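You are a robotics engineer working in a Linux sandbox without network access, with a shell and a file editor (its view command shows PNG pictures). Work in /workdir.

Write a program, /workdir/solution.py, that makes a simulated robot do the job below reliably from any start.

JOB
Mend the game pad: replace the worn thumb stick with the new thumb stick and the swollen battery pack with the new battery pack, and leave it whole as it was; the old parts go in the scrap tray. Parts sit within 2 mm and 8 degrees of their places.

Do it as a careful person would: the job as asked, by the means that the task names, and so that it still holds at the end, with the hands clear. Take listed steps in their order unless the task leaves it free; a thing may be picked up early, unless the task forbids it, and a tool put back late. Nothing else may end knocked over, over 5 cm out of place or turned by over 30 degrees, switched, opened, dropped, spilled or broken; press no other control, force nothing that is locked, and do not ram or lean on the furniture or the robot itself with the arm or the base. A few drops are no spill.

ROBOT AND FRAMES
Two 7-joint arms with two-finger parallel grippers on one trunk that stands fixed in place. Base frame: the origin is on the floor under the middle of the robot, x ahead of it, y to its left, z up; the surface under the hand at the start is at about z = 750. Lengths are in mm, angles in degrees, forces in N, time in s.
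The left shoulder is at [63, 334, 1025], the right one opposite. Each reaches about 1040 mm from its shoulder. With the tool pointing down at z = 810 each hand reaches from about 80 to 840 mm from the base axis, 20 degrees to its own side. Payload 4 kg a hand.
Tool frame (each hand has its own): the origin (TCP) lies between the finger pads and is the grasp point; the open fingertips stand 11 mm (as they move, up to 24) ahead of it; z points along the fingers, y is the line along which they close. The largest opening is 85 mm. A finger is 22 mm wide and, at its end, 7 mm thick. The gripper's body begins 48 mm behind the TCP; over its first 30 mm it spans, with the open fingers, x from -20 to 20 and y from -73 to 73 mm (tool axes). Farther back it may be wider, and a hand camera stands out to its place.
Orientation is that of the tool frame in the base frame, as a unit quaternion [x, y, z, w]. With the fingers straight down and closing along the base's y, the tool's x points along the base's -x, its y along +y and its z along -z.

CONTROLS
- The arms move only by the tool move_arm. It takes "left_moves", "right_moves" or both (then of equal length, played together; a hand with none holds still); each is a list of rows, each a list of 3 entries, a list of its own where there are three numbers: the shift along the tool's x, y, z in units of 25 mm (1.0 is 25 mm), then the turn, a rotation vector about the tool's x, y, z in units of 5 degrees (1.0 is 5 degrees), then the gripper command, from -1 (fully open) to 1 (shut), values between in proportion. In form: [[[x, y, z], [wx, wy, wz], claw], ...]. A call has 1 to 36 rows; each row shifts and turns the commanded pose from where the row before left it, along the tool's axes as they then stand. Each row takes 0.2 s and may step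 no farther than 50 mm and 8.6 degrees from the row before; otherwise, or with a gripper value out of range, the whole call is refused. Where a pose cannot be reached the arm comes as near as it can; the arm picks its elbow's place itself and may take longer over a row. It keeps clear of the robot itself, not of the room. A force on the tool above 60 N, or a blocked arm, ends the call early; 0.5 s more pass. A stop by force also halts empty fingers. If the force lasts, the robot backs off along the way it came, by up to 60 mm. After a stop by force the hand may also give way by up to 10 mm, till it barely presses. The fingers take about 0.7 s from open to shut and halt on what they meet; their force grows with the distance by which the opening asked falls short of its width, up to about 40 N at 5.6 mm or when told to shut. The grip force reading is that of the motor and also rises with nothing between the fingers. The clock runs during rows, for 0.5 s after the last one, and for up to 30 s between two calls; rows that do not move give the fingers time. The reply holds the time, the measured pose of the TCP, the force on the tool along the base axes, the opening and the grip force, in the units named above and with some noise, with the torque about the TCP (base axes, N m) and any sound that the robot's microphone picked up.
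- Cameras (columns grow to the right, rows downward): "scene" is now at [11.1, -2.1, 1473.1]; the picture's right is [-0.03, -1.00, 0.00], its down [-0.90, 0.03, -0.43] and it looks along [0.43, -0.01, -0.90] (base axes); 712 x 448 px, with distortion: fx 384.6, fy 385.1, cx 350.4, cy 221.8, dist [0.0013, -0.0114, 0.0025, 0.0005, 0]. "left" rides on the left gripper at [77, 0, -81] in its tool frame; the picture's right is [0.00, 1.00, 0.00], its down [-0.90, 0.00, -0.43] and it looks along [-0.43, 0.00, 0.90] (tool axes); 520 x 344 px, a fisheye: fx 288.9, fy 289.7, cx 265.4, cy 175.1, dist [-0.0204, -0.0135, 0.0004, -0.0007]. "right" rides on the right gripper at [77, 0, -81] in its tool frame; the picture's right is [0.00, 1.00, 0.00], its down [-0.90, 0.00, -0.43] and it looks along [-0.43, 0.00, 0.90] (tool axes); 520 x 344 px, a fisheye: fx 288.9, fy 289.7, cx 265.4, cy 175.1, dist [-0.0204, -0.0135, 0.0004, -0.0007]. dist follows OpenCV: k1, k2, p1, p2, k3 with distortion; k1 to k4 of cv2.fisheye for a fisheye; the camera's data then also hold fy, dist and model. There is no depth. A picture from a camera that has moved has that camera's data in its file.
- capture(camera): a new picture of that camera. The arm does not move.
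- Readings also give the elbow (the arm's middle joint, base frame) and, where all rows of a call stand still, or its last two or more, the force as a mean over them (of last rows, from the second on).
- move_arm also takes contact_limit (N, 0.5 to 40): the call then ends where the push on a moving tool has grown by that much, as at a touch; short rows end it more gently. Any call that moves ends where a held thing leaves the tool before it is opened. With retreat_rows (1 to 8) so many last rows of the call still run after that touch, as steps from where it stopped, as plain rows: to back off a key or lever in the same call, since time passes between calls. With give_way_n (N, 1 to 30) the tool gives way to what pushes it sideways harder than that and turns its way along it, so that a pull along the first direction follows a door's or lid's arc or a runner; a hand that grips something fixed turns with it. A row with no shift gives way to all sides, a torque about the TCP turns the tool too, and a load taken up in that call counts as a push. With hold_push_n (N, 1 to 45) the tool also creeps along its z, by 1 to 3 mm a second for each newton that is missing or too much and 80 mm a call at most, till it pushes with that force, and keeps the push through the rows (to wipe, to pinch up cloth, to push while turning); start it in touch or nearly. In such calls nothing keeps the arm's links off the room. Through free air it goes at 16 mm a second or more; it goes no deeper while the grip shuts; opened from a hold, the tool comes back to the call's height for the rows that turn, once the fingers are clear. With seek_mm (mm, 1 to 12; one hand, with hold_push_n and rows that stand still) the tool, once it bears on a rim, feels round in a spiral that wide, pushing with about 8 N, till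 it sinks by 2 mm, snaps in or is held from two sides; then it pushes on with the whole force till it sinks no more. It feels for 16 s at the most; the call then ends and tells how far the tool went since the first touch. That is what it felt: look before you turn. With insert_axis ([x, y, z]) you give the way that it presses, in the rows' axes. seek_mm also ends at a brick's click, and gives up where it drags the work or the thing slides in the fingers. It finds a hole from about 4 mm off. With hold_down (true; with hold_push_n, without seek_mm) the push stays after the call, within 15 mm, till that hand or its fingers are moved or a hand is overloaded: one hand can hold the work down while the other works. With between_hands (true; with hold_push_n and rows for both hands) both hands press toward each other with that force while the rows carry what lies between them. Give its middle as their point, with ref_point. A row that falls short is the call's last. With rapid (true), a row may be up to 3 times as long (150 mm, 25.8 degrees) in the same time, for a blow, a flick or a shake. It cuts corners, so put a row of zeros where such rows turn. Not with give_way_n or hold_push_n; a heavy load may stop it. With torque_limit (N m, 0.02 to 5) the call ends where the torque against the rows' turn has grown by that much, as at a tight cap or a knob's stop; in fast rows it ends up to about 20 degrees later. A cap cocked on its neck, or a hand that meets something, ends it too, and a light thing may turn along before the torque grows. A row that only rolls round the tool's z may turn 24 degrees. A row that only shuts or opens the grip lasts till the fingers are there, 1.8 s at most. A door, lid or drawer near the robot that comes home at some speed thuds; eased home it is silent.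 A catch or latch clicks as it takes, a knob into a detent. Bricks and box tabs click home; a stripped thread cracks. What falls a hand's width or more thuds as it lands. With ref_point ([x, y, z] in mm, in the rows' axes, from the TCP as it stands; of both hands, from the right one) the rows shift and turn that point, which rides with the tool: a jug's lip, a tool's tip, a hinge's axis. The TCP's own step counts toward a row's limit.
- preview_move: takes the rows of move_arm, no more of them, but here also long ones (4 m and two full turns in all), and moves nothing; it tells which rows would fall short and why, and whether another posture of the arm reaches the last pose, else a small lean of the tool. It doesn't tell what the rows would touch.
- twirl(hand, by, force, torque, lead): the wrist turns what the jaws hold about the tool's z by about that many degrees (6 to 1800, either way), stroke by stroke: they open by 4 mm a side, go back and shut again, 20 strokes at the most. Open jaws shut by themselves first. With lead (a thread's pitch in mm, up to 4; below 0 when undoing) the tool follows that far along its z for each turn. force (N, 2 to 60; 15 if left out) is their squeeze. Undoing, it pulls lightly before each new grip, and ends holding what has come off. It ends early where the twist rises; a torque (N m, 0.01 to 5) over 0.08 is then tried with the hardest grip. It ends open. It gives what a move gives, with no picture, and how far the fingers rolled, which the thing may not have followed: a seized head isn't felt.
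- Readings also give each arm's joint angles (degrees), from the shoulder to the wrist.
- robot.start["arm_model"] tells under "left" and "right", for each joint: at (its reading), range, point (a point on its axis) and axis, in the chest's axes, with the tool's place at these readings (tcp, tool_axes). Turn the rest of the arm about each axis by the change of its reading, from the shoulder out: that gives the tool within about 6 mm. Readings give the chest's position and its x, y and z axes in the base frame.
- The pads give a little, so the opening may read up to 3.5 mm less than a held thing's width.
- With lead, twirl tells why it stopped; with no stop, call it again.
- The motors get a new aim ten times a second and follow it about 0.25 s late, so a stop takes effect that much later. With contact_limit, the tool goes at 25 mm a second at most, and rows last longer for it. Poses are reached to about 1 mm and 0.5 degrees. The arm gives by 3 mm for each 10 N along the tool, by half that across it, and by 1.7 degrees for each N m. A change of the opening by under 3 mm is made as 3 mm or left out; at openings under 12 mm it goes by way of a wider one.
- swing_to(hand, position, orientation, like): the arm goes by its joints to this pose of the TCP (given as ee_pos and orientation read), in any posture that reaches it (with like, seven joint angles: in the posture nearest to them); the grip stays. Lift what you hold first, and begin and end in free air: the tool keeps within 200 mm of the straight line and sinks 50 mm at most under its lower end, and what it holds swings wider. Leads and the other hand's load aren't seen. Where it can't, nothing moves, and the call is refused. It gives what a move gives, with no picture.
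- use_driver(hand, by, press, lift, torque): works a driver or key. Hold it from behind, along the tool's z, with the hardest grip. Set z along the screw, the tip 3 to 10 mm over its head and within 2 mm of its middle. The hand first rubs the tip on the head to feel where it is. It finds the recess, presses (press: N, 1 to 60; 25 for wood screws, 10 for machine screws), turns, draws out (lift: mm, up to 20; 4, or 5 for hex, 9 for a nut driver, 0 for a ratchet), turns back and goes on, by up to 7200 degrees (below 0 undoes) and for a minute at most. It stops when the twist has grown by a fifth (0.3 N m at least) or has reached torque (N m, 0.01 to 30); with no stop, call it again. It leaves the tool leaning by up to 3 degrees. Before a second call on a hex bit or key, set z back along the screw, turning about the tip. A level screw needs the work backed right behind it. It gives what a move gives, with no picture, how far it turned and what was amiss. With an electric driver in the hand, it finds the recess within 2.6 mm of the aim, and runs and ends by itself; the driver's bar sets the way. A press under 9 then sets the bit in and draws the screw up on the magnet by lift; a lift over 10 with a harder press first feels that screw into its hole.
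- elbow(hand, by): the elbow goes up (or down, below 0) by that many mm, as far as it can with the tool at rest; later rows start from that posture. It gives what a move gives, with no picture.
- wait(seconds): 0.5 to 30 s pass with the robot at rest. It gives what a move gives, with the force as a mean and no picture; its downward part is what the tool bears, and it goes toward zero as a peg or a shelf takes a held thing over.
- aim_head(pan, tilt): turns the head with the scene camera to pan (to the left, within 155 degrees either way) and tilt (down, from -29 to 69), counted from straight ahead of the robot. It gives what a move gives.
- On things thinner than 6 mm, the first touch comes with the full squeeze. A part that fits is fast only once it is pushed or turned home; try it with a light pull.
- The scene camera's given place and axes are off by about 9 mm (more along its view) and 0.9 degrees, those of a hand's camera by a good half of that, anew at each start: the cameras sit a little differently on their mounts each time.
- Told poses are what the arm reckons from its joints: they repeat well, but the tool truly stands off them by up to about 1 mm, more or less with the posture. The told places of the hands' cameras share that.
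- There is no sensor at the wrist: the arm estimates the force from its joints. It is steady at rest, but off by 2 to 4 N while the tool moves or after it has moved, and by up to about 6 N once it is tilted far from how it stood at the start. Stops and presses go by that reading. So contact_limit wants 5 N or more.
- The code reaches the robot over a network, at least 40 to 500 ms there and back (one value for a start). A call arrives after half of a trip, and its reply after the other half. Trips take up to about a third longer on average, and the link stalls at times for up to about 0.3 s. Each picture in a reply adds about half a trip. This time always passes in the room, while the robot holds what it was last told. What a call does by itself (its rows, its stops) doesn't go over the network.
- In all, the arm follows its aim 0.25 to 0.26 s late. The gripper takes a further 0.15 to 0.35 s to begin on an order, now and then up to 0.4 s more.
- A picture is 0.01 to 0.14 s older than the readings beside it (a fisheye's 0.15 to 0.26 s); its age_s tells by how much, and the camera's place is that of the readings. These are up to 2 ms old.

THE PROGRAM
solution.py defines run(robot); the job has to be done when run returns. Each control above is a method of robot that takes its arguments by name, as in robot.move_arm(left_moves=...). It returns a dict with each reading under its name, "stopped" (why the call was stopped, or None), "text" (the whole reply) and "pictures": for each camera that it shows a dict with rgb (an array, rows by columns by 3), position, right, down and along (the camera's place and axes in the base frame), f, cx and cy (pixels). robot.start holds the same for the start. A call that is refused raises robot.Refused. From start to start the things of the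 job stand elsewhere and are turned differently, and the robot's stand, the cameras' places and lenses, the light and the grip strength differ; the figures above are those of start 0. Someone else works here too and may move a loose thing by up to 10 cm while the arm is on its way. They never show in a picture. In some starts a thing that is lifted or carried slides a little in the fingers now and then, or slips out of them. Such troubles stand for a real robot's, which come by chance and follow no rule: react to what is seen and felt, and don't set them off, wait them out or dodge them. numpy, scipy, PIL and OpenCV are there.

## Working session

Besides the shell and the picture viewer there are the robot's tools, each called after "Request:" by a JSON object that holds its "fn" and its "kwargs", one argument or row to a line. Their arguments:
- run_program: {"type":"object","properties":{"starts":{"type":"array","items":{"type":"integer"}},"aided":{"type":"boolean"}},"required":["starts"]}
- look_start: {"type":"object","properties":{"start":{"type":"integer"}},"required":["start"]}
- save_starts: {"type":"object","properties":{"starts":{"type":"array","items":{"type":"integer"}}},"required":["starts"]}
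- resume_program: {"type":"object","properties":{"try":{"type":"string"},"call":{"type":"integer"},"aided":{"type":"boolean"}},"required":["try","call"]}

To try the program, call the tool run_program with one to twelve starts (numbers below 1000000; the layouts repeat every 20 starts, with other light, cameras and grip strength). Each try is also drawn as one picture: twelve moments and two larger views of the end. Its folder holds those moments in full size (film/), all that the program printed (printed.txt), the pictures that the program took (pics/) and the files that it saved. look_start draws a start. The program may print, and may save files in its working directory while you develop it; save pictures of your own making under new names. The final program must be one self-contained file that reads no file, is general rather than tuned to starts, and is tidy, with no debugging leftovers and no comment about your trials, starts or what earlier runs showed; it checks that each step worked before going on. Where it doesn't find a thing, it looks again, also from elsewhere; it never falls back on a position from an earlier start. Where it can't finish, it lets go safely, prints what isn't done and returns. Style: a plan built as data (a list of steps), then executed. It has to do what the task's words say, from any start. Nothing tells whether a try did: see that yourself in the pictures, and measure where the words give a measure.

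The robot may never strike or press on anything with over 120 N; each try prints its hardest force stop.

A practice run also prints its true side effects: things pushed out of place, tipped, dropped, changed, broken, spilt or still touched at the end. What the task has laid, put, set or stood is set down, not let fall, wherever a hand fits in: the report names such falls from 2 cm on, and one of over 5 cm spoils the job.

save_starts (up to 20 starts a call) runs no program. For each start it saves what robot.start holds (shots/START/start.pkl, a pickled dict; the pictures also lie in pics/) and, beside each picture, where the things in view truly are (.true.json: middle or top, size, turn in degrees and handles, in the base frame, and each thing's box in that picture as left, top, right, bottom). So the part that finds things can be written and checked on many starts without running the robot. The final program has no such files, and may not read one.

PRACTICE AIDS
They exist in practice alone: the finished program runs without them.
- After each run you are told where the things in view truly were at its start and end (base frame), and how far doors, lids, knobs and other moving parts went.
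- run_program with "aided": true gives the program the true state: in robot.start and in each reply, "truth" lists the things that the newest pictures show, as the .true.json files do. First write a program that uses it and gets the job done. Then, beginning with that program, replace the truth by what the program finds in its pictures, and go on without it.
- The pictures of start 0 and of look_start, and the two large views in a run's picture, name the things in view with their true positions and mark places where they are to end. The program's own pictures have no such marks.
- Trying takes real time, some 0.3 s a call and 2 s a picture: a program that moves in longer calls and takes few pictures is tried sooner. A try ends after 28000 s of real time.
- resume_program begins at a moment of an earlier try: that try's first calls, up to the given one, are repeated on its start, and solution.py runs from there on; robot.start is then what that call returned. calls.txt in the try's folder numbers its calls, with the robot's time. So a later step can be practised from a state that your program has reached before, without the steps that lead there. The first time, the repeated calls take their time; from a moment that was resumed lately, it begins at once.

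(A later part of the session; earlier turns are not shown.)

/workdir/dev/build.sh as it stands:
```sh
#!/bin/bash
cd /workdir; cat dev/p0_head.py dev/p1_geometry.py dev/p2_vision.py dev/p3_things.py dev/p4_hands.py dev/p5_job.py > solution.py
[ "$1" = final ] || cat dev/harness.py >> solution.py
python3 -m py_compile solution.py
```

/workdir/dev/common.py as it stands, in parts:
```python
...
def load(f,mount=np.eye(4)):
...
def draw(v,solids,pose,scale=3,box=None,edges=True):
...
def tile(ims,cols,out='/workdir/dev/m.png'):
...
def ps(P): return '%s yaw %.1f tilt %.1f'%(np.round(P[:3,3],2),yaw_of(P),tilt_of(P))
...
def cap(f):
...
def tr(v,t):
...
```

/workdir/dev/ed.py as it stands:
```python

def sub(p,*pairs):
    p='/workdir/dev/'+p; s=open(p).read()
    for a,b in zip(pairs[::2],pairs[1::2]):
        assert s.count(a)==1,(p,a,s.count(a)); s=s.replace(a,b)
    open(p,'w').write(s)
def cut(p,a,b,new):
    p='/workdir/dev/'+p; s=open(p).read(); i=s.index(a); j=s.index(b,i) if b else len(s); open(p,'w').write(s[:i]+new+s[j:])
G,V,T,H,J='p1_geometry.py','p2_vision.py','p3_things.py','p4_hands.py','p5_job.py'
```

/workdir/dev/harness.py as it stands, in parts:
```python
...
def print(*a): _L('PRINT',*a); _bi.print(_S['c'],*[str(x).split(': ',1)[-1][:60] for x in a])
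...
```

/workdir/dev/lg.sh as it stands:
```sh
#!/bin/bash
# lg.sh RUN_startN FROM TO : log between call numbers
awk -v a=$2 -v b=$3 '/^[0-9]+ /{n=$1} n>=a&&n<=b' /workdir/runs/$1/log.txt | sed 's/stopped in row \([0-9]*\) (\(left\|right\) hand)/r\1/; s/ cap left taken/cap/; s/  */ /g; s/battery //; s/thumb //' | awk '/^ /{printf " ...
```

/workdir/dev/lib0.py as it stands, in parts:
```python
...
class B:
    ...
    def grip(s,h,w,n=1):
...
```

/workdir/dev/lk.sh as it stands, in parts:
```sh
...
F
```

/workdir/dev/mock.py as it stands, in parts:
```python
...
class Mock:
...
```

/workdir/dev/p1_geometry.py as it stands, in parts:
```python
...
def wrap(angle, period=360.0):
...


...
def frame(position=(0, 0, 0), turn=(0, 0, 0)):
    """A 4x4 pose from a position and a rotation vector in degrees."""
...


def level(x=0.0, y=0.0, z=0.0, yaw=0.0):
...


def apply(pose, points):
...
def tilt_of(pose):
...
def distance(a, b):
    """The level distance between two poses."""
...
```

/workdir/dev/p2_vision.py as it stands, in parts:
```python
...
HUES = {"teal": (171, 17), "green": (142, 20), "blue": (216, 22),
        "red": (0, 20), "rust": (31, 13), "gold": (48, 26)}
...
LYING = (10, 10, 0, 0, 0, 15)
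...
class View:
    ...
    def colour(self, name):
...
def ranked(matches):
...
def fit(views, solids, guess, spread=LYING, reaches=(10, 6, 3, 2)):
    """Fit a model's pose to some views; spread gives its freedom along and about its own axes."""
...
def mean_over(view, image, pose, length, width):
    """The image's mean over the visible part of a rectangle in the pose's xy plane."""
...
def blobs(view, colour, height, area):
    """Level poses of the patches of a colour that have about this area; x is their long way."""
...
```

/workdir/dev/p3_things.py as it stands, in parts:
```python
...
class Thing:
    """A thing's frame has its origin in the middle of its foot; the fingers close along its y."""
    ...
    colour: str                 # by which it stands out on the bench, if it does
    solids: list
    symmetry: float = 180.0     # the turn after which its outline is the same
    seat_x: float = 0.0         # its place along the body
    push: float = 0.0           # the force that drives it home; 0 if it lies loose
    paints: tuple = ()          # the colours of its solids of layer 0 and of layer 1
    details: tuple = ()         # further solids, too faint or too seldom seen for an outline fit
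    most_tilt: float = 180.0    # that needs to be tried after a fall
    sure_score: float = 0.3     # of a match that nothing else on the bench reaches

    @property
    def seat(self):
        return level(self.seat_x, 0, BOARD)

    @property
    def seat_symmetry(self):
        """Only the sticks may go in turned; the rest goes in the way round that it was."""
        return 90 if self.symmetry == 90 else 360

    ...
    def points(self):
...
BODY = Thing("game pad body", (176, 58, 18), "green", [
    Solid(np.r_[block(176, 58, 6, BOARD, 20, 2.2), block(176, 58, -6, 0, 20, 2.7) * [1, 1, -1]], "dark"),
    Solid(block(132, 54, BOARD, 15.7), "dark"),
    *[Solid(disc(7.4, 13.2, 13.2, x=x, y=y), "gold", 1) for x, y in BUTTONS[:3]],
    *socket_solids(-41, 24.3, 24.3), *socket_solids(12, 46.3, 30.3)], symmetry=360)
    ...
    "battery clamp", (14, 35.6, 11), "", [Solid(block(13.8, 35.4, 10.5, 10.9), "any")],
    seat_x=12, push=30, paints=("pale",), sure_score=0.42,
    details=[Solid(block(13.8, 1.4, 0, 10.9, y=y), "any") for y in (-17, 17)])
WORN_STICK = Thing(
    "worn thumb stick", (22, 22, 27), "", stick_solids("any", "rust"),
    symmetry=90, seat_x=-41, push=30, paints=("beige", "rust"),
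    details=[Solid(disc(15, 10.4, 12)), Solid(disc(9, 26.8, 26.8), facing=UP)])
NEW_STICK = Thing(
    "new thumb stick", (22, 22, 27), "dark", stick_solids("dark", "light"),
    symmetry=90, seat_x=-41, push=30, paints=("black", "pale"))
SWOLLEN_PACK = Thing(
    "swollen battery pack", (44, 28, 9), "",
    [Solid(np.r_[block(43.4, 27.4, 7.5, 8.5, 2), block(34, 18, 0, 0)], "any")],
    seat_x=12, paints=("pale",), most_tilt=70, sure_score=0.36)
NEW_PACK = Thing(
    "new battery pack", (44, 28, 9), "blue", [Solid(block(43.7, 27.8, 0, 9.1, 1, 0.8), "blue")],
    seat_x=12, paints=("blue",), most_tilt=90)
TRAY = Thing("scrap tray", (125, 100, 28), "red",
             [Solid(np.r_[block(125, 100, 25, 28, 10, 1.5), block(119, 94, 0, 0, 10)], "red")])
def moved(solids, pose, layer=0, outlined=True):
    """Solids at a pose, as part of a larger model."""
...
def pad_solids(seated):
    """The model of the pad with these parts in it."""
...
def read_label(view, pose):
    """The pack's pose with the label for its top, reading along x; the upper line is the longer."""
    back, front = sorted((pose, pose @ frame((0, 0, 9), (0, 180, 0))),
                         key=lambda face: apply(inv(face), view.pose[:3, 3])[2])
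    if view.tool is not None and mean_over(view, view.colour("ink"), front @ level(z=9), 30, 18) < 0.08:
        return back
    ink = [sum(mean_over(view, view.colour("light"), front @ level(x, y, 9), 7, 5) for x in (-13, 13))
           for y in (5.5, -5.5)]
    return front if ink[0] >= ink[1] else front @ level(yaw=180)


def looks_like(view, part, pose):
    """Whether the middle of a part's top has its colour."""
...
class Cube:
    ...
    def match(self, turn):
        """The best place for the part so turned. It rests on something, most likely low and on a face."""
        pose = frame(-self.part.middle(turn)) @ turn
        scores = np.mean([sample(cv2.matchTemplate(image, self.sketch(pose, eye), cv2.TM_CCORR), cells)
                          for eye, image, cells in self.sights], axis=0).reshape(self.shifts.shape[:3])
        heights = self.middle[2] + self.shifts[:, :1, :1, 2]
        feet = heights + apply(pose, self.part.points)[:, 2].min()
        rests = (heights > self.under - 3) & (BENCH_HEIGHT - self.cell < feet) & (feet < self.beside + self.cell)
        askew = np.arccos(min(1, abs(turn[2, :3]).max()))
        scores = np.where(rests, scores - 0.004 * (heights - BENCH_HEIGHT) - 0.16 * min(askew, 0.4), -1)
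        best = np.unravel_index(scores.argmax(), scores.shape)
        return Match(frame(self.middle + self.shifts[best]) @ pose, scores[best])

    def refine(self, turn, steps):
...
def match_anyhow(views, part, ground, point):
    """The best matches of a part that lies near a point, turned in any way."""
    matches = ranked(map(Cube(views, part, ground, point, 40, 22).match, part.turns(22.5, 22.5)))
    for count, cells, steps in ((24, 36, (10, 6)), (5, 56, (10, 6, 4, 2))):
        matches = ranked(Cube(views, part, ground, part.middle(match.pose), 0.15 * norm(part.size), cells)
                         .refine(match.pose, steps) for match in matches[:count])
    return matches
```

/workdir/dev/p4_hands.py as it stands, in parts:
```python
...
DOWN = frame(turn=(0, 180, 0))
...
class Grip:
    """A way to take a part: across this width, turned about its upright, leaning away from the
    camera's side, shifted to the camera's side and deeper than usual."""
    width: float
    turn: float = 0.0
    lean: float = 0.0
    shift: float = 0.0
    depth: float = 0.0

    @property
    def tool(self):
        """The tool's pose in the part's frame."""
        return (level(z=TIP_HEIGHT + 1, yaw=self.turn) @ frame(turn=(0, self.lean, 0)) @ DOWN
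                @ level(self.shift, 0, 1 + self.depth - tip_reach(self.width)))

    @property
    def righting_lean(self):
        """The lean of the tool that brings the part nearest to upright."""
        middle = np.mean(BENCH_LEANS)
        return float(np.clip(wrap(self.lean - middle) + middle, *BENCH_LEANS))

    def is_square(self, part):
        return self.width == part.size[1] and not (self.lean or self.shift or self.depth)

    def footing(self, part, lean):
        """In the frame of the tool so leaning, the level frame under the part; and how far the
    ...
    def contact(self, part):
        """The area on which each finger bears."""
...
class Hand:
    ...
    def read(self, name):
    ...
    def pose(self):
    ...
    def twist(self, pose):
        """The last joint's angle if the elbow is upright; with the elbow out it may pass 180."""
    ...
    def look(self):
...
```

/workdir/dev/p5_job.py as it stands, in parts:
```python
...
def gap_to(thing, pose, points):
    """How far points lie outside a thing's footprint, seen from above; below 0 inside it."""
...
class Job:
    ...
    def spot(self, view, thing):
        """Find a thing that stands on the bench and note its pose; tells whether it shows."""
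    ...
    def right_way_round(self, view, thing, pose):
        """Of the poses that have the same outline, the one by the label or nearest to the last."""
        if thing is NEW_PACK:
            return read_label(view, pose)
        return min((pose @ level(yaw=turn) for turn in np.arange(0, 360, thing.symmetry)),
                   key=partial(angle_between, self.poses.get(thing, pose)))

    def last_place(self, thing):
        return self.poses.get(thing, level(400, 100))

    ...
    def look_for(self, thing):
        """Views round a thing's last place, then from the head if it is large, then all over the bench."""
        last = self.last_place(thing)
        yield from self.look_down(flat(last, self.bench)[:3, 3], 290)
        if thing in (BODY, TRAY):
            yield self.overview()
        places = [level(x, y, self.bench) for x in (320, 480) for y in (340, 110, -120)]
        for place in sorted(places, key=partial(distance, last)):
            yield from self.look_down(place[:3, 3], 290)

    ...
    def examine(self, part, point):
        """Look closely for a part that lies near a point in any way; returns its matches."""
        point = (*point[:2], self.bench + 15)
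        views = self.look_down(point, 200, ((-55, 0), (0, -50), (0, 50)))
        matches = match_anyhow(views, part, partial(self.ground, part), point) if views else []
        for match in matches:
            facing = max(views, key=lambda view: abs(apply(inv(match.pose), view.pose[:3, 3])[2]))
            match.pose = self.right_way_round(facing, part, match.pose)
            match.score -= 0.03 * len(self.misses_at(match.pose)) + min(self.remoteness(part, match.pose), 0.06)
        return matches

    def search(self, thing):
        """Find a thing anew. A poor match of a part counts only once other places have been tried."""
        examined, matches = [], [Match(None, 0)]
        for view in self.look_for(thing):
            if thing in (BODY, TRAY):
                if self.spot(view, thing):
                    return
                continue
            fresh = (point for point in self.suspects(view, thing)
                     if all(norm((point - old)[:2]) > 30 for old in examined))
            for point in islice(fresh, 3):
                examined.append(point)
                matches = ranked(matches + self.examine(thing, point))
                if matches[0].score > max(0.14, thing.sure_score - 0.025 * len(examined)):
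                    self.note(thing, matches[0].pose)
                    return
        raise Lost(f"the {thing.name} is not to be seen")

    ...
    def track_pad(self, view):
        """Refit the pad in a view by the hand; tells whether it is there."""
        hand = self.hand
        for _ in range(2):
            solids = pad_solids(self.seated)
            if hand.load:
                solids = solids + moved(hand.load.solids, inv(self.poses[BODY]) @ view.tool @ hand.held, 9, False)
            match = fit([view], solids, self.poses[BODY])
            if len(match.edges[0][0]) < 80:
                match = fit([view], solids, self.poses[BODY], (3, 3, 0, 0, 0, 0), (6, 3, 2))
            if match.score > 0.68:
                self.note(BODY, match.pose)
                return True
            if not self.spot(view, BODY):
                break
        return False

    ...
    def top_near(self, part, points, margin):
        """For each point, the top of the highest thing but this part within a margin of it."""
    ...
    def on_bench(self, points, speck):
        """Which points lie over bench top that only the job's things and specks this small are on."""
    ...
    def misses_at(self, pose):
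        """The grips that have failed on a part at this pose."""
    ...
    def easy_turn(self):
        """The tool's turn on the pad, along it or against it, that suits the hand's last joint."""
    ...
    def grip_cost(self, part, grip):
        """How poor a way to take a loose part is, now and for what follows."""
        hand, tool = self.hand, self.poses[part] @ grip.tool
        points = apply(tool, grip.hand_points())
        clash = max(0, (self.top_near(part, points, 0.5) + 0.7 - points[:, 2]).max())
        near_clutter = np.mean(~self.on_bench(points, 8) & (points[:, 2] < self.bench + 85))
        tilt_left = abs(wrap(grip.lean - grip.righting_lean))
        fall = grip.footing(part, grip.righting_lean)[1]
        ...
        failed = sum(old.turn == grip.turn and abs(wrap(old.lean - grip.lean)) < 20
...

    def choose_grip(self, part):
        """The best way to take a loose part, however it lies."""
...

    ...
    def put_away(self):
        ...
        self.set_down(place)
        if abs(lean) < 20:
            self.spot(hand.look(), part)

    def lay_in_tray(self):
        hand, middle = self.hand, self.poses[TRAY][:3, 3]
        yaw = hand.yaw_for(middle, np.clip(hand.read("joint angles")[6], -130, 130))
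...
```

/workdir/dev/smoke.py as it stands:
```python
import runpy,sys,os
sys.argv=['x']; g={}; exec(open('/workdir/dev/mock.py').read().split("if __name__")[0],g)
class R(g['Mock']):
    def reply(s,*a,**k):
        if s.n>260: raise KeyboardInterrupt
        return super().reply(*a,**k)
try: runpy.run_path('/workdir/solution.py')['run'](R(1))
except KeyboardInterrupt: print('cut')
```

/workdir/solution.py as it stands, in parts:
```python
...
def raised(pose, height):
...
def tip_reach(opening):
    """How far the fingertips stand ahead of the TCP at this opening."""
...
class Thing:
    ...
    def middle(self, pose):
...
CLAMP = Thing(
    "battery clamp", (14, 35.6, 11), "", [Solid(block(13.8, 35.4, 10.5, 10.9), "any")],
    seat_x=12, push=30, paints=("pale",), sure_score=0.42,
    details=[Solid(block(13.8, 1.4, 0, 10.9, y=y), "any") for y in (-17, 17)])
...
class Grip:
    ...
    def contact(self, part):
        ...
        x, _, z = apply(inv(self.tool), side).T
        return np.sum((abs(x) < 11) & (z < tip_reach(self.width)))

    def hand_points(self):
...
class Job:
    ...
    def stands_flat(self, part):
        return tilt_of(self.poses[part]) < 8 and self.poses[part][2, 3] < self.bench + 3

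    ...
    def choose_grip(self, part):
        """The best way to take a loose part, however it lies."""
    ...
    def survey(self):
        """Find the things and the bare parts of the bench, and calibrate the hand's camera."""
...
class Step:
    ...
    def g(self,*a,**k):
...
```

View /workdir/dev/m.png

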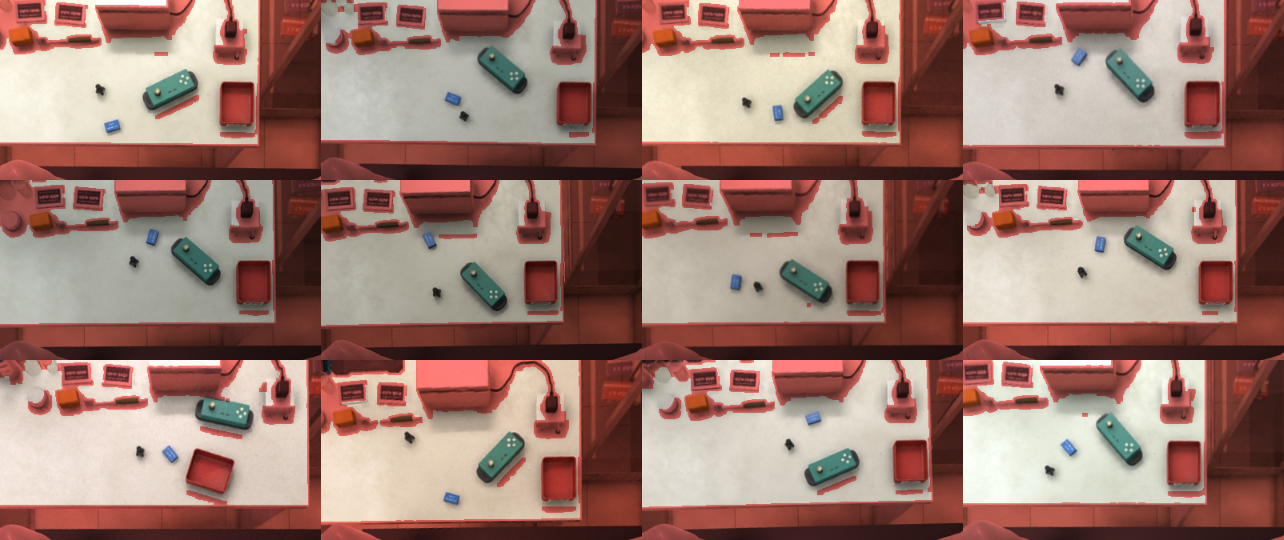

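```bash
cd /workdir && cat > dev/t12.py <<'EOF'
exec(open('dev/common.py').read()); ims=[]
for a in sys.argv[1:]:
    r,n=a.split(':'); v=cap('runs/%s/cap_%03d_*.pkl'%(r,int(n))); s=pad_solids(v.seated)
    if v.load: s=s+moved(v.load.solids,inv(v.poses[BODY])@v.tool@v.held,9,False)
    m=fit([v],s,v.poses[BODY]); ims.append(draw(v,s,m.pose,1.4,(340,290))); print(a,'%.2f'%m.score,ps(m.pose),tr(v,BODY))
tile(ims,3)
EOF
python3 dev/t12.py 022_start7:153 022_start11:204 022_start11:265 022_start13:57 022_start8:153 022_start2:187; dev/lg.sh 022_start8 148 153 200; dev/lg.sh 022_start2 187 190 200
```

```text
022_start7:153 0.65 [421.87  85.27 750.05] yaw -47.9 tilt 0.0 ([422.0, 85.0, 759.0], -48.0, 0)
022_start11:204 0.64 [431.36  52.47 749.93] yaw -135.2 tilt 0.0 ([431.0, 53.0, 759.0], -136.0, 0)
022_start11:265 0.60 [431.97  52.5  749.93] yaw -135.7 tilt 0.0 ([432.0, 53.0, 759.0], -136.0, 0)
022_start13:57 0.76 [421.17 -29.93 750.11] yaw -131.7 tilt 0.0 ([420.0, -31.0, 759.0], -132.0, 0)
022_start8:153 0.82 [405.05  30.6  750.02] yaw -59.3 tilt 0.0 ([405.0, 31.0, 759.0], -59.0, 0)
022_start2:187 0.99 [459.93  -6.4  750.08] yaw -121.9 tilt 0.0 ([459.0, -7.0, 759.0], -122.0, 0)

148 l move 5 t364 P 344.3 172.1 792.7 F -0.5 1.8 -1.2 w 21.9 j -24 127 20  | TRUE nstick 344 173 779 y11 t0 | held (-0.6 -0.1 27.9 y-90.1 t0.4) 22.0 270.0 0.0 0.0 0.0
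> line_up
149 l move 9 t367 P 405.0 130.6 812.6 F -0.5 -0.2 1.7 w 21.6 j -21 113 9  | TRUE nstick 405 131 793 y31 t2
150 cap | fit track (0.3 -1.1 0.0 y-0.4 t0.0) 0.95 332
151 l move 9 t369 P 385.4 65.9 817.0 F -1.0 0.6 -0.6 w 21.6 j -21 109 2  | TRUE nstick 385 66 797 y31 t2
152 l move 4 cont=7 t371 P 384.8 66.1 801.0 F -1.3 0.3 0.7 w 21.6 j -20 110 1  | TRUE nstick 385 66 781 y31 t2
153 cap | TRUE nstick 385 67 781 y31 t2 | fit follo (-0.0 -0.1 -0.3 y0.2 t0.0) 0.28 75
PRINT fit the new stick: the new thumb stick has slid in the fingers
> let_go

187 cap | spot new pack (440.2 67.9 750.1 y-94.0 t0.0) ['1.00', '1.00']
188 l move 5 t413 P 383.0 71.0 854.0 F 0.3 -0.1 -1.9 w 56.4 j 17 132 -121 
189 l move 18 cont=7 t417 P 422.5 67.2 787.0 F 0.2 -0.9 -0.4 w 56.4 j 7 129 -158 r18: TOUCH | TRUE shell 368 57 759 y-122 t0
190 l move 2 cont=7 t418 P 422.3 68.3 786.5 F -0.9 -1.2 1.5 w 56.4 j 7 129 -159 r2: TOUCH
PRINT fit the new pack: the fingers missed the new battery pack
> let_go
```

View /workdir/dev/m.png

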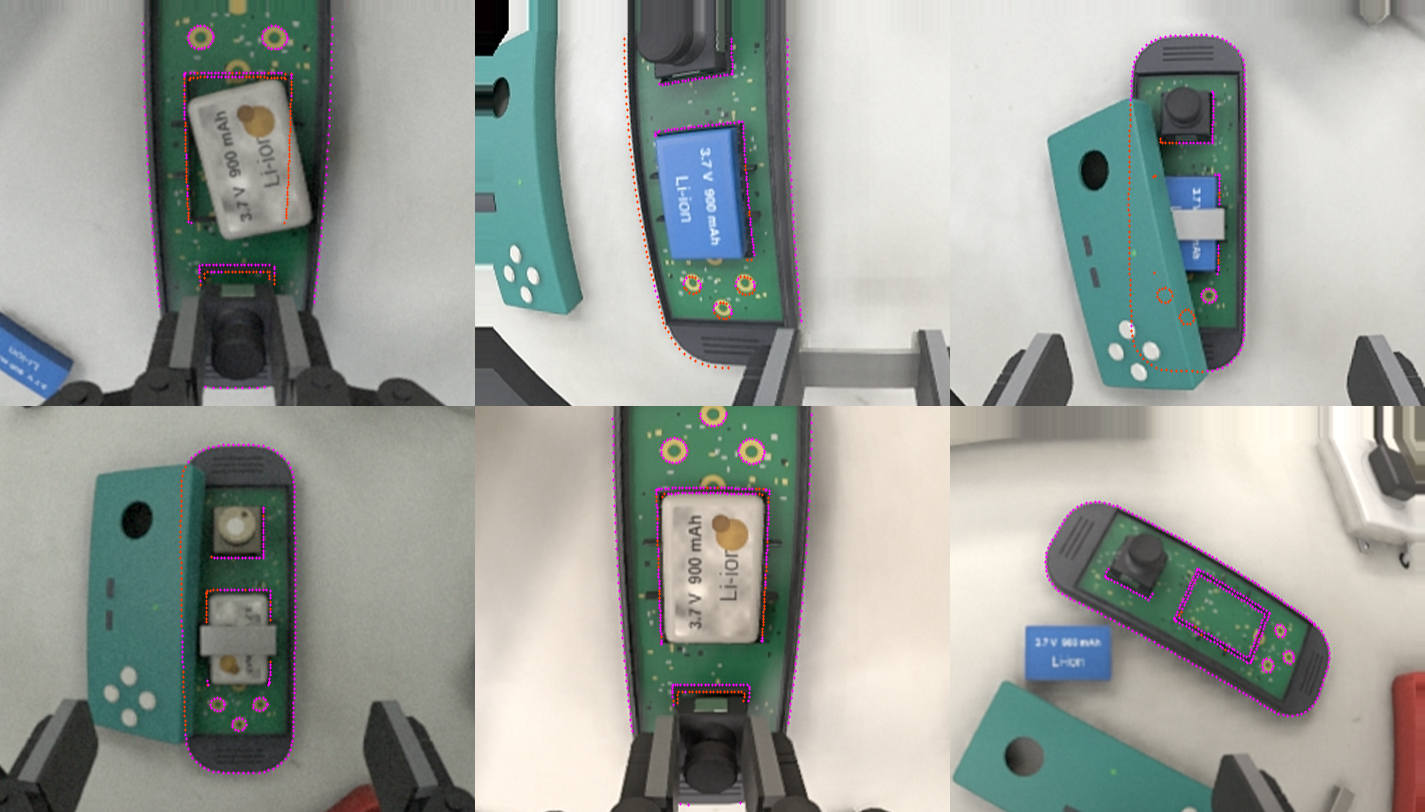

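```bash
cd /workdir && dev/lk.sh 022_start4 310 403 clamp; dev/lk.sh 022_start10 71 110 clamp;  dev/lk.sh 022_start10 210 420 clamp; grep -n "spot" runs/022_start4/log.txt | head -4; cat > /tmp/t.py <<'EOF'
exec(open('dev/common.py').read())
for n in (238,240,242):
    v=cap('runs/019_start2/cap_%03d_left.pkl'%n); c=np.array([470,12,785.]); o=[]
    for yaw in (-143,37,-53,127):
        P=level(*c,yaw)@frame(turn=(0,90,0))@level(z=-4.5); e=apply(inv(P),v.pose[:3,3]); o.append((round(np.degrees(np.arcsin((e[2]-9)/norm(e)))),round(float(mean_over(v,v.colour('ink'),P@level(z=9),30,18)),2)))
    print(o)
ims=[]
for r in ('022','020','019'):
    v=cap('runs/%s_start4/cap_00*_scene.pkl'%r); ms=[fit([v],NEW_STICK.solids,level(438+x,300+y,750,-124),LYING,(4,3,2)) for x in (-10,0,10) for y in (-10,0,10)]; m=ranked(ms)[0]
    print(r,m.score,ps(m.pose),looks_like(v,NEW_STICK,m.pose),[ps(b) for b in blobs(v,'dark',763,484) if distance(b,m.pose)<40]); ims.append(draw(v,NEW_STICK.solids,m.pose,4,(60,50)))
v=cap('runs/019_start2/cap_240_left.pkl'); ims.append(draw(v,NEW_PACK.solids,level(470,12,780),2,(120,100))); tile(ims,4)
EOF
python3 /tmp/t.py
```

```text
!the battery clamp has slipped
 | 321 ex 0.28 [ 275 -158 761.] T0 | 327 ex 0.29 [269 27 755.] T179 | 333 ex 0.18 [188 -35 758.] T79 | 341 ex 0.21 [187 22 758.] T83 | 347 ex 0.19 [187 -72 757.] T85 | 353 ex 0.38 [269 26 756.] T175 | 357 T(241 78 756 y50 t180) | !the fingers missed the battery clamp
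 | 370 ex 0.27 [242 77 755.] T178 | 376 ex 0.26 [242 75 757.] T90 | 382 ex 0.31 [ 273 -154 761.] T3 | 390 ex 0.22 [329 9 755.] T0 | 396 ex 0.25 [305 34 755.] T0 | !the fingers missed the battery clamp

!the battery clamp has slipped
 | 84 ex 0.46 [398 61 765.] T1 | !the fingers missed the battery clamp
 | 99 ex 0.49 [395 60 762.] T16 | 105 T(394 60 777 y-77 t22) | G 14.0 270.0 -16.0 8.9 -6.0 | 108 T(285 -30 788 y-168 t10) | 109 stop z784
!the battery clamp has slipped
 | 221 ex 0.37 [314 -16 755.] T180 | 227 ex 0.46 [314 -16 755.] T178 | 231 T(313 -15 771 y-49 t180) | G 35.6 180.0 -179.0 3.5 3.0 | 234 T(286 152 792 y-139 t122) | 235 stop z771 | 236 T(280 147 756 y-139 t180) | 245 ex 0.47 [281 146 755.] T180 | 249 T(280 147 770 y-139 t180) | G 35.6 180.0 -180.0 3.5 3.0 | 252 T(287 152 792 y-138 t122) | 253 stop z771 | 253 T(287 152 759 y-138 t122) | 263 ex 0.40 [281 146 755.] T180 | 267 T(281 147 771 y-139 t180) | G 35.6 180.0 -180.0 3.5 3.0 | 270 T(287 153 792 y-138 t122) | 271 stop z771 | 271 T(287 153 759 y-138 t122) | 281 ex 0.38 [280 147 755.] T180 | 287 ex 0.33 [277 146 759.] T105 | 291 T(280 148 770 y-139 t180) | G 35.6 180.0 -180.0 3.5 3.0 | 294 T(287 152 793 y-140 t122) | 295 stop z771 | 296 T(281 147 756 y-139 t180) | !battery clamp cannot be gripped squarely
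 | 305 ex 0.44 [281 146 755.] T180 | 309 T(280 147 771 y-139 t180) | G 35.6 180.0 -180.0 3.5 3.0 | 312 T(286 151 792 y-139 t122) | 313 stop z771 | 314 T(279 146 756 y-139 t180) | 323 ex 0.40 [280 145 755.] T178 | 329 T(280 145 771 y-138 t180) | G 35.6 180.0 -180.0 3.5 3.0 | 332 T(389 248 792 y-138 t122) | 333 stop z771 | 334 T(395 253 756 y-139 t180) | 343 ex 0.53 [395 253 755.] T180 | 349 T(395 254 771 y-139 t180) | G 35.6 180.0 -180.0 3.5 3.0 | 352 T(287 175 793 y-139 t122) | 353 stop z771 | 353 T(288 174 759 y-139 t122) | 363 ex 0.41 [282 168 755.] T180 | 369 T(282 170 756 y-138 t180) | !the fingers missed the battery clamp
 | 379 ex 0.37 [282 169 755.] T180 | 385 ex 0.33 [282 170 755.] T180 | 391 T(282 170 771 y-137 t180) | G 35.6 180.0 -210.0 -3.5 0.0 | 394 T(279 168 788 y-137 t96) | 395 stop z771 | 395 T(279 168 760 y-137 t97) | 396 stop z771 | 397 T(281 170 757 y-137 t90) | 406 ex 0.37 [281 171 757.] T90 | 412 ex 0.39 [281 170 757.] T90 | 418 T(281 170 772 y-58 t90) | G 35.6 180.0 60.0 0.0 0.0
10:      spot game pad body (379.1 0.2 750.0 y-43.4 t0.0) ['0.88']
11:      spot scrap tray (309.4 -175.1 750.0 y-179.0 t0.0) ['0.96']
12:      spot new thumb stick False []
13:      spot new battery pack (253.4 152.5 750.0 y73.8 t0.0) ['1.00']
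[(-13, 0.0), (10, 0.0), (-4, 0.0), (1, 0.0)]
[(-3, 0.01), (0, 0.01), (17, 0.01), (-20, 0.01)]
[(8, 0.08), (-11, 0.01), (-13, 0.03), (10, 0.02)]
022 0.55 [439.03 282.3  750.  ] yaw -129.3 tilt 0.0 True ['[437.97 281.66 763.  ] yaw 45.0 tilt 0.0']
020 0.6 [438.28 281.2  750.  ] yaw -128.4 tilt 0.0 True ['[437.79 281.81 763.  ] yaw 51.3 tilt 0.0']
019 0.6 [438.28 281.2  750.  ] yaw -128.4 tilt 0.0 True ['[437.79 281.81 763.  ] yaw 51.3 tilt 0.0']
```

View /workdir/dev/m.png

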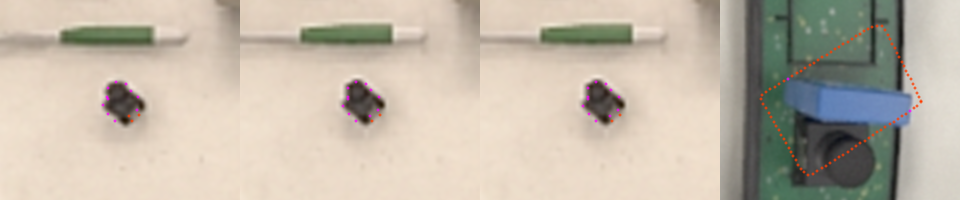

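```bash
cd /workdir && python3 - <<'EOF'
exec(open('/workdir/dev/ed.py').read())
sub(T,'''    sure_score: float = 0.3     # of a match that nothing else on the bench reaches

''','''
    @property
    def faint(self):
        """Whether it has much the colour of the bench."""
        return self.paints == ("pale",)

''',', sure_score=0.42,',',',', sure_score=0.36)',')',
'''        askew = np.arccos(min(1, abs(turn[2, :3]).max()))
''','''        askew = np.arccos(np.clip(abs(turn[2, :3]).max(), 0.92, 1)) * (0.16 if self.part.faint else 0.03)
''','0.16 * min(askew, 0.4)','askew',
'''TRAY = Thing(''','''PACK_OVER = frame((0, 0, 9), (0, 180, 0))
OLD_PARTS = (WORN_STICK, SWOLLEN_PACK)
TRAY = Thing(''','''    back, front = sorted((pose, pose @ frame((0, 0, 9), (0, 180, 0))),
                         key=lambda face: apply(inv(face), view.pose[:3, 3])[2])
''','''    back, front = sorted((pose, pose @ PACK_OVER), key=lambda face: apply(inv(face), view.pose[:3, 3])[2])
''','''                         .refine(match.pose, steps) for match in matches[:count])
''','''                         .refine(match.pose, steps) for match in matches[:count])
    for match in matches if part.colour in HUES else ():
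        fitted = fit(views, part.solids, match.pose, (10, 10, 10, 15, 15, 15))
        if fitted.score > 0.6:
            match.pose, match.score = fitted.pose, fitted.score
''')
cut(J,'''        if thing is NEW_PACK:
            return read_label''','    def last_place','''        alike = [pose @ level(yaw=turn) for turn in np.arange(0, 360, thing.symmetry)]
        if thing is NEW_PACK:
            if abs(tilt_of(pose) - 90) > 30:
                return read_label(view, pose)
            alike += [other @ PACK_OVER for other in alike]
        return min(alike, key=partial(angle_between, self.poses.get(thing, pose)))

''')
sub(J,'''            if thing in (BODY, TRAY):
                if self.spot(view, thing):
                    return
                continue
''','''            spotted = thing.colour and self.spot(view, thing)
            if thing in (BODY, TRAY):
                if spotted:
                    return
                continue
            if spotted:
                self.map_bare |= gap_to(thing, self.poses[thing], self.map_points) < 8
''','max(0.14, thing.sure_score - 0.025 * len(examined))','max(0.14, (0.38 if thing.faint else 0.3) - 0.025 * len(examined))','match.pose), 0.06)','match.pose), 0.12)',
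'''            if match.score > 0.68:
''','''            if match.score > (0.55 if distance(match.pose, self.poses[BODY]) < 2.5 else 0.68):
''',
'''        if abs(lean) < 20:
            self.spot(hand.look(), part)
''','''        if abs(lean) < 20:
            self.spot(hand.look(), part)
        else:
            self.poses[part] = place @ inv(held) @ inv(hand.grip.tool)
''')
cut(J,'        clash = max(0,','    def choose_grip','''        clash, near_clash = (max(0, (self.top_near(part, points, margin) + 0.7 - points[:, 2]).max())
                             for margin in (0.5, 3))
        near_clutter = np.mean(~self.on_bench(points, 8) & (points[:, 2] < self.bench + 85))
        failed = sum(abs(np.diag(inv(old.tool) @ grip.tool)).min() > 0.94 for old in self.misses_at(self.poses[part]))
        cost = (400 * clash + 25 * near_clash + 400 * near_clutter + 1500 * failed
                + 10 * max(0, 130 - grip.contact(part)) + 8 * abs(grip.shift) + 3 * abs(grip.depth)
                + 10 * tilt_of(tool @ DOWN) + abs(hand.twist(tool) - 40))
        if part in OLD_PARTS:
            return cost
        tilt_left = abs(wrap(grip.lean - grip.righting_lean))
        fall = grip.footing(part, grip.righting_lean)[1]
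        unhandy = {0: 0, 90: 400, 180: 300}[abs(wrap(grip.turn - self.easy_turn(), part.seat_symmetry))]
        return cost + 20 * tilt_left + 2000 * (tilt_left > 98) + 30 * fall + 600 * (not grip.is_square(part)) + unhandy

''')
EOF
python3 dev/mkset.py >/dev/null; export OMP_NUM_THREADS=1; (timeout 550 python3 dev/t7.py 0 shell "new batt" >/tmp/a.txt & dev/build.sh; python3 dev/mock.py 4 4 > /tmp/b.txt;  FROM=190 timeout 500 python3 dev/t7.py 0 "thumb" >>/tmp/b.txt; wait); cat /tmp/a.txt /tmp/b.txt
```

```text
new battery pack 1:1.00 e1 t2/0 | 2:1.00 e1 t4/0 | 7:0.96 e1 t3/0 | 9:0.98 e0 t21/21 | 10:0.96 e0 t21/21 | 11:0.97 e0 t21/20 | 12:0.95 e0 t19/20 | 13:0.94 e0 t20/19 | 14:0.98 e0 t19/19 | 17:0.99 e1 t56/56 | 20:0.96 e1 t56/56 | 81:0.95 e0 t89/90 | 84:0.98 e1 t89/90 | 148:1.00 e0 t2/0 | 162:1.00 e2 t0/0 | 193:1.00 e1 t4/0 | 194:1.00 e1 t1/0 | 197:0.96 e1 t8/0 | 204:0.94 e1 t8/6 | 266:0.95 e1 t5/0 | 267:1.00 e1 t1/0 | 268:1.00 e0 t1/0 | 306:1.00 e1 t1/0 | 309:1.00 e1 t4/180 | 310:1.00 e1 t4/180 | 311:1.00 e2 t2/180 | 312:1.00 e2 t0/180 | 313:1.00 e2 t1/180 | 314:1.00 e1 t2/180 | 315:0.99 e2 t1/180 | 316:1.00 e2 t0/180 | 317:1.00 e2 t0/180 | 318:1.00 e2 t3/180 | 319:1.00 e2 t1/180 | 320:1.00 e3 t2/180 | 321:1.00 e2 t0/180 | 322:1.00 e2 t1/180 | 323:1.00 e1 t2/180 | 324:1.00 e2 t0/180 | 325:1.00 e2 t1/180 
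   neg []
face shell 24:0.95 e0 t26/27 | 25:0.96 e1 t19/20 | 26:0.89 e1 t0/0 | 27:0.90 e0 t0/0 | 91:0.95 e1 t0/0 | 195:0.97 e0 t0/0 | 248:0.97 e0 t0/0 | 250:0.95 e1 t30/30 | 251:0.95 e0 t0/0 | 252:0.96 e0 t25/25 | 253:0.95 e0 t25/25 | 259:0.96 e0 t25/25 | 262:0.94 e1 t17/17 | 263:0.96 e0 t17/17 | 264:0.96 e0 t33/33 | 284:0.98 e0 t0/0 | 332:0.92 e1 t0/0 | 333:0.91 e0 t0/0 
   neg []
5.8s each
4 OK t455 calls 196 pics 44 real 35 
    196 "The game pad is mended.
new thumb stick 191:0.61 e1 t100/101 | 192:0.59 e1 t0/0 | 196:0.29 e6 t3/0 | 199:0.58 e0 t1/0 | 202:0.60 e1 t90/90 | 203:0.59 e2 t0/0 | 206:0.53 e1 t0/0 | 249:0.58 e1 t0/0 | 265:0.59 e0 t0/0 | 283:0.54 e0 t1/0 | 304:0.55 e0 t0/0 | 305:0.58 e1 t1/0 | 307:0.27 e1 t13/18 | 327:0.61 e0 t88/90 | 328:0.57 e1 t0/0 
   neg []
worn thumb stick 198:0.33 e1 t13/13 | 222:0.24 e0 t18/22 | 230:0.43 e1 t3/0 
   neg []
7.9s each
```

```bash
cd /workdir && python3 - <<'EOF'
exec(open('/workdir/dev/ed.py').read())
sub(T,'if fitted.score > 0.6:','if match.score > 0.05 and fitted.score > 0.6:')
sub(J,'self.poses[part][2, 3] < self.bench + 3','self.poses[part][2, 3] < self.bench + 4')
EOF
dev/build.sh; cat > dev/t13.py <<'EOF'
import sys; sys.argv=['x']; exec(open('/workdir/dev/mock.py').read().split("if __name__")[0])
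j=Job(Mock(7)); j.survey()
for part in (NEW_PACK,CLAMP,NEW_STICK):
  for turn in ((180,0,0),(90,0,0),(0,90,0)):
    P=level(330,330,0,20)@frame(turn=turn); P=raised(P,750-apply(P,part.points)[:,2].min()); j.poses[part]=P; t=time.time(); g=j.choose_grip(part)
    print(part.name[-8:],turn,*vars(g).values(),'lean',g.righting_lean,'left',wrap(g.lean-g.righting_lean),'contact',g.contact(part),'fall %.1f'%g.footing(part,g.righting_lean)[1],'%.1fs'%(time.time()-t))
  del j.poses[part]
EOF
python3 dev/t13.py; cat > dev/dropsD.py <<'EOF'
DROPS={7:[('ns',2,.7,30),('np',2,.3,0),('cb',2,1,0)],11:[('so',1,.1,0),('sb',2,.5,0)],13:[('so',1,.45,0),('np',2,.32,0)],12:[('np',2,.28,0),('sb',2,.9,0)],
14:[('ns',2,.3,0),('np',2,.36,0)],17:[('sp',1,.12,0),('np',2,.9,0),('sb',2,.3,0)]}
EOF
python3 dev/smoke.py && cat dev/dropsD.py >> solution.py
```

```text
ery pack (180, 0, 0) 28 0 150 -11.0 3 lean 58.0 left 92.0 contact 83 fall 0.0 1.1s
ery pack (90, 0, 0) 44 90 60 0.0 -2 lean 58.0 left 2.0 contact 128 fall 3.3 1.0s
ery pack (0, 90, 0) 28 180 60 0.0 -6 lean 58.0 left 2.0 contact 141 fall 0.9 1.0s
ry clamp (180, 0, 0) 14 90 150 0.0 -2 lean 58.0 left 92.0 contact 107 fall 0.0 1.0s
ry clamp (90, 0, 0) 14 90 60 0.0 -2 lean 58.0 left 2.0 contact 156 fall 3.2 1.1s
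ry clamp (0, 90, 0) 35.6 180 90 3.5 3 lean 58.0 left 32.0 contact 110 fall 0.6 1.9s
mb stick (180, 0, 0) 22 90 150 0.0 0 lean 58.0 left 92.0 contact 129 fall 0.0 0.8s
mb stick (90, 0, 0) 22 90 60 0.0 3 lean 58.0 left 2.0 contact 156 fall 6.1 1.2s
mb stick (0, 90, 0) 22 180 60 0.0 3 lean 58.0 left 2.0 contact 156 fall 6.1 1.1s
190 The game pad is mended.
```

```bash
cd /workdir && python3 - <<'EOF'
exec(open('/workdir/dev/ed.py').read())
cut(J,'''        tilt_left = abs(wrap(''','    def choose_grip','''        if grip.is_square(part):
            return cost + 300 * bool((grip.turn - self.easy_turn()) % part.seat_symmetry)
        tilt_left = abs(wrap(grip.lean - grip.righting_lean))
        footing, fall = grip.footing(part, grip.righting_lean)
        top_heavy = part.middle(inv(grip.tool @ footing))[2] - part.size[2] / 2
        return cost + 700 + 20 * tilt_left + 2000 * (tilt_left > 98) + 30 * (fall + top_heavy)

''')
sub(H,'''        return np.sum((abs(x) < 11) & (z < tip_reach(self.width)))
''','''        open_sided = part is CLAMP and self.turn % 180
        return np.sum((abs(x) < 11) & (z < tip_reach(self.width))) * (0.3 if open_sided else 1)
''')
EOF
dev/build.sh; python3 dev/t13.py | head -6; python3 dev/smoke.py && cat dev/dropsD.py >> solution.py
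```

```text
ery pack (180, 0, 0) 44 90 150 -7.0 0 lean 58.0 left 92.0 contact 71 fall 1.8 1.2s
ery pack (90, 0, 0) 44 90 60 0.0 -2 lean 58.0 left 2.0 contact 128 fall 3.3 1.1s
ery pack (0, 90, 0) 28 180 60 0.0 -6 lean 58.0 left 2.0 contact 141 fall 0.9 1.0s
ry clamp (180, 0, 0) 35.6 0 150 -3.5 0 lean 58.0 left 92.0 contact 85 fall 5.7 0.7s
ry clamp (90, 0, 0) 14 90 60 0.0 6 lean 58.0 left 2.0 contact 74.7 fall 7.4 0.8s
ry clamp (0, 90, 0) 35.6 180 90 3.5 3 lean 58.0 left 32.0 contact 110 fall 0.6 0.8s
190 The game pad is mended.
```

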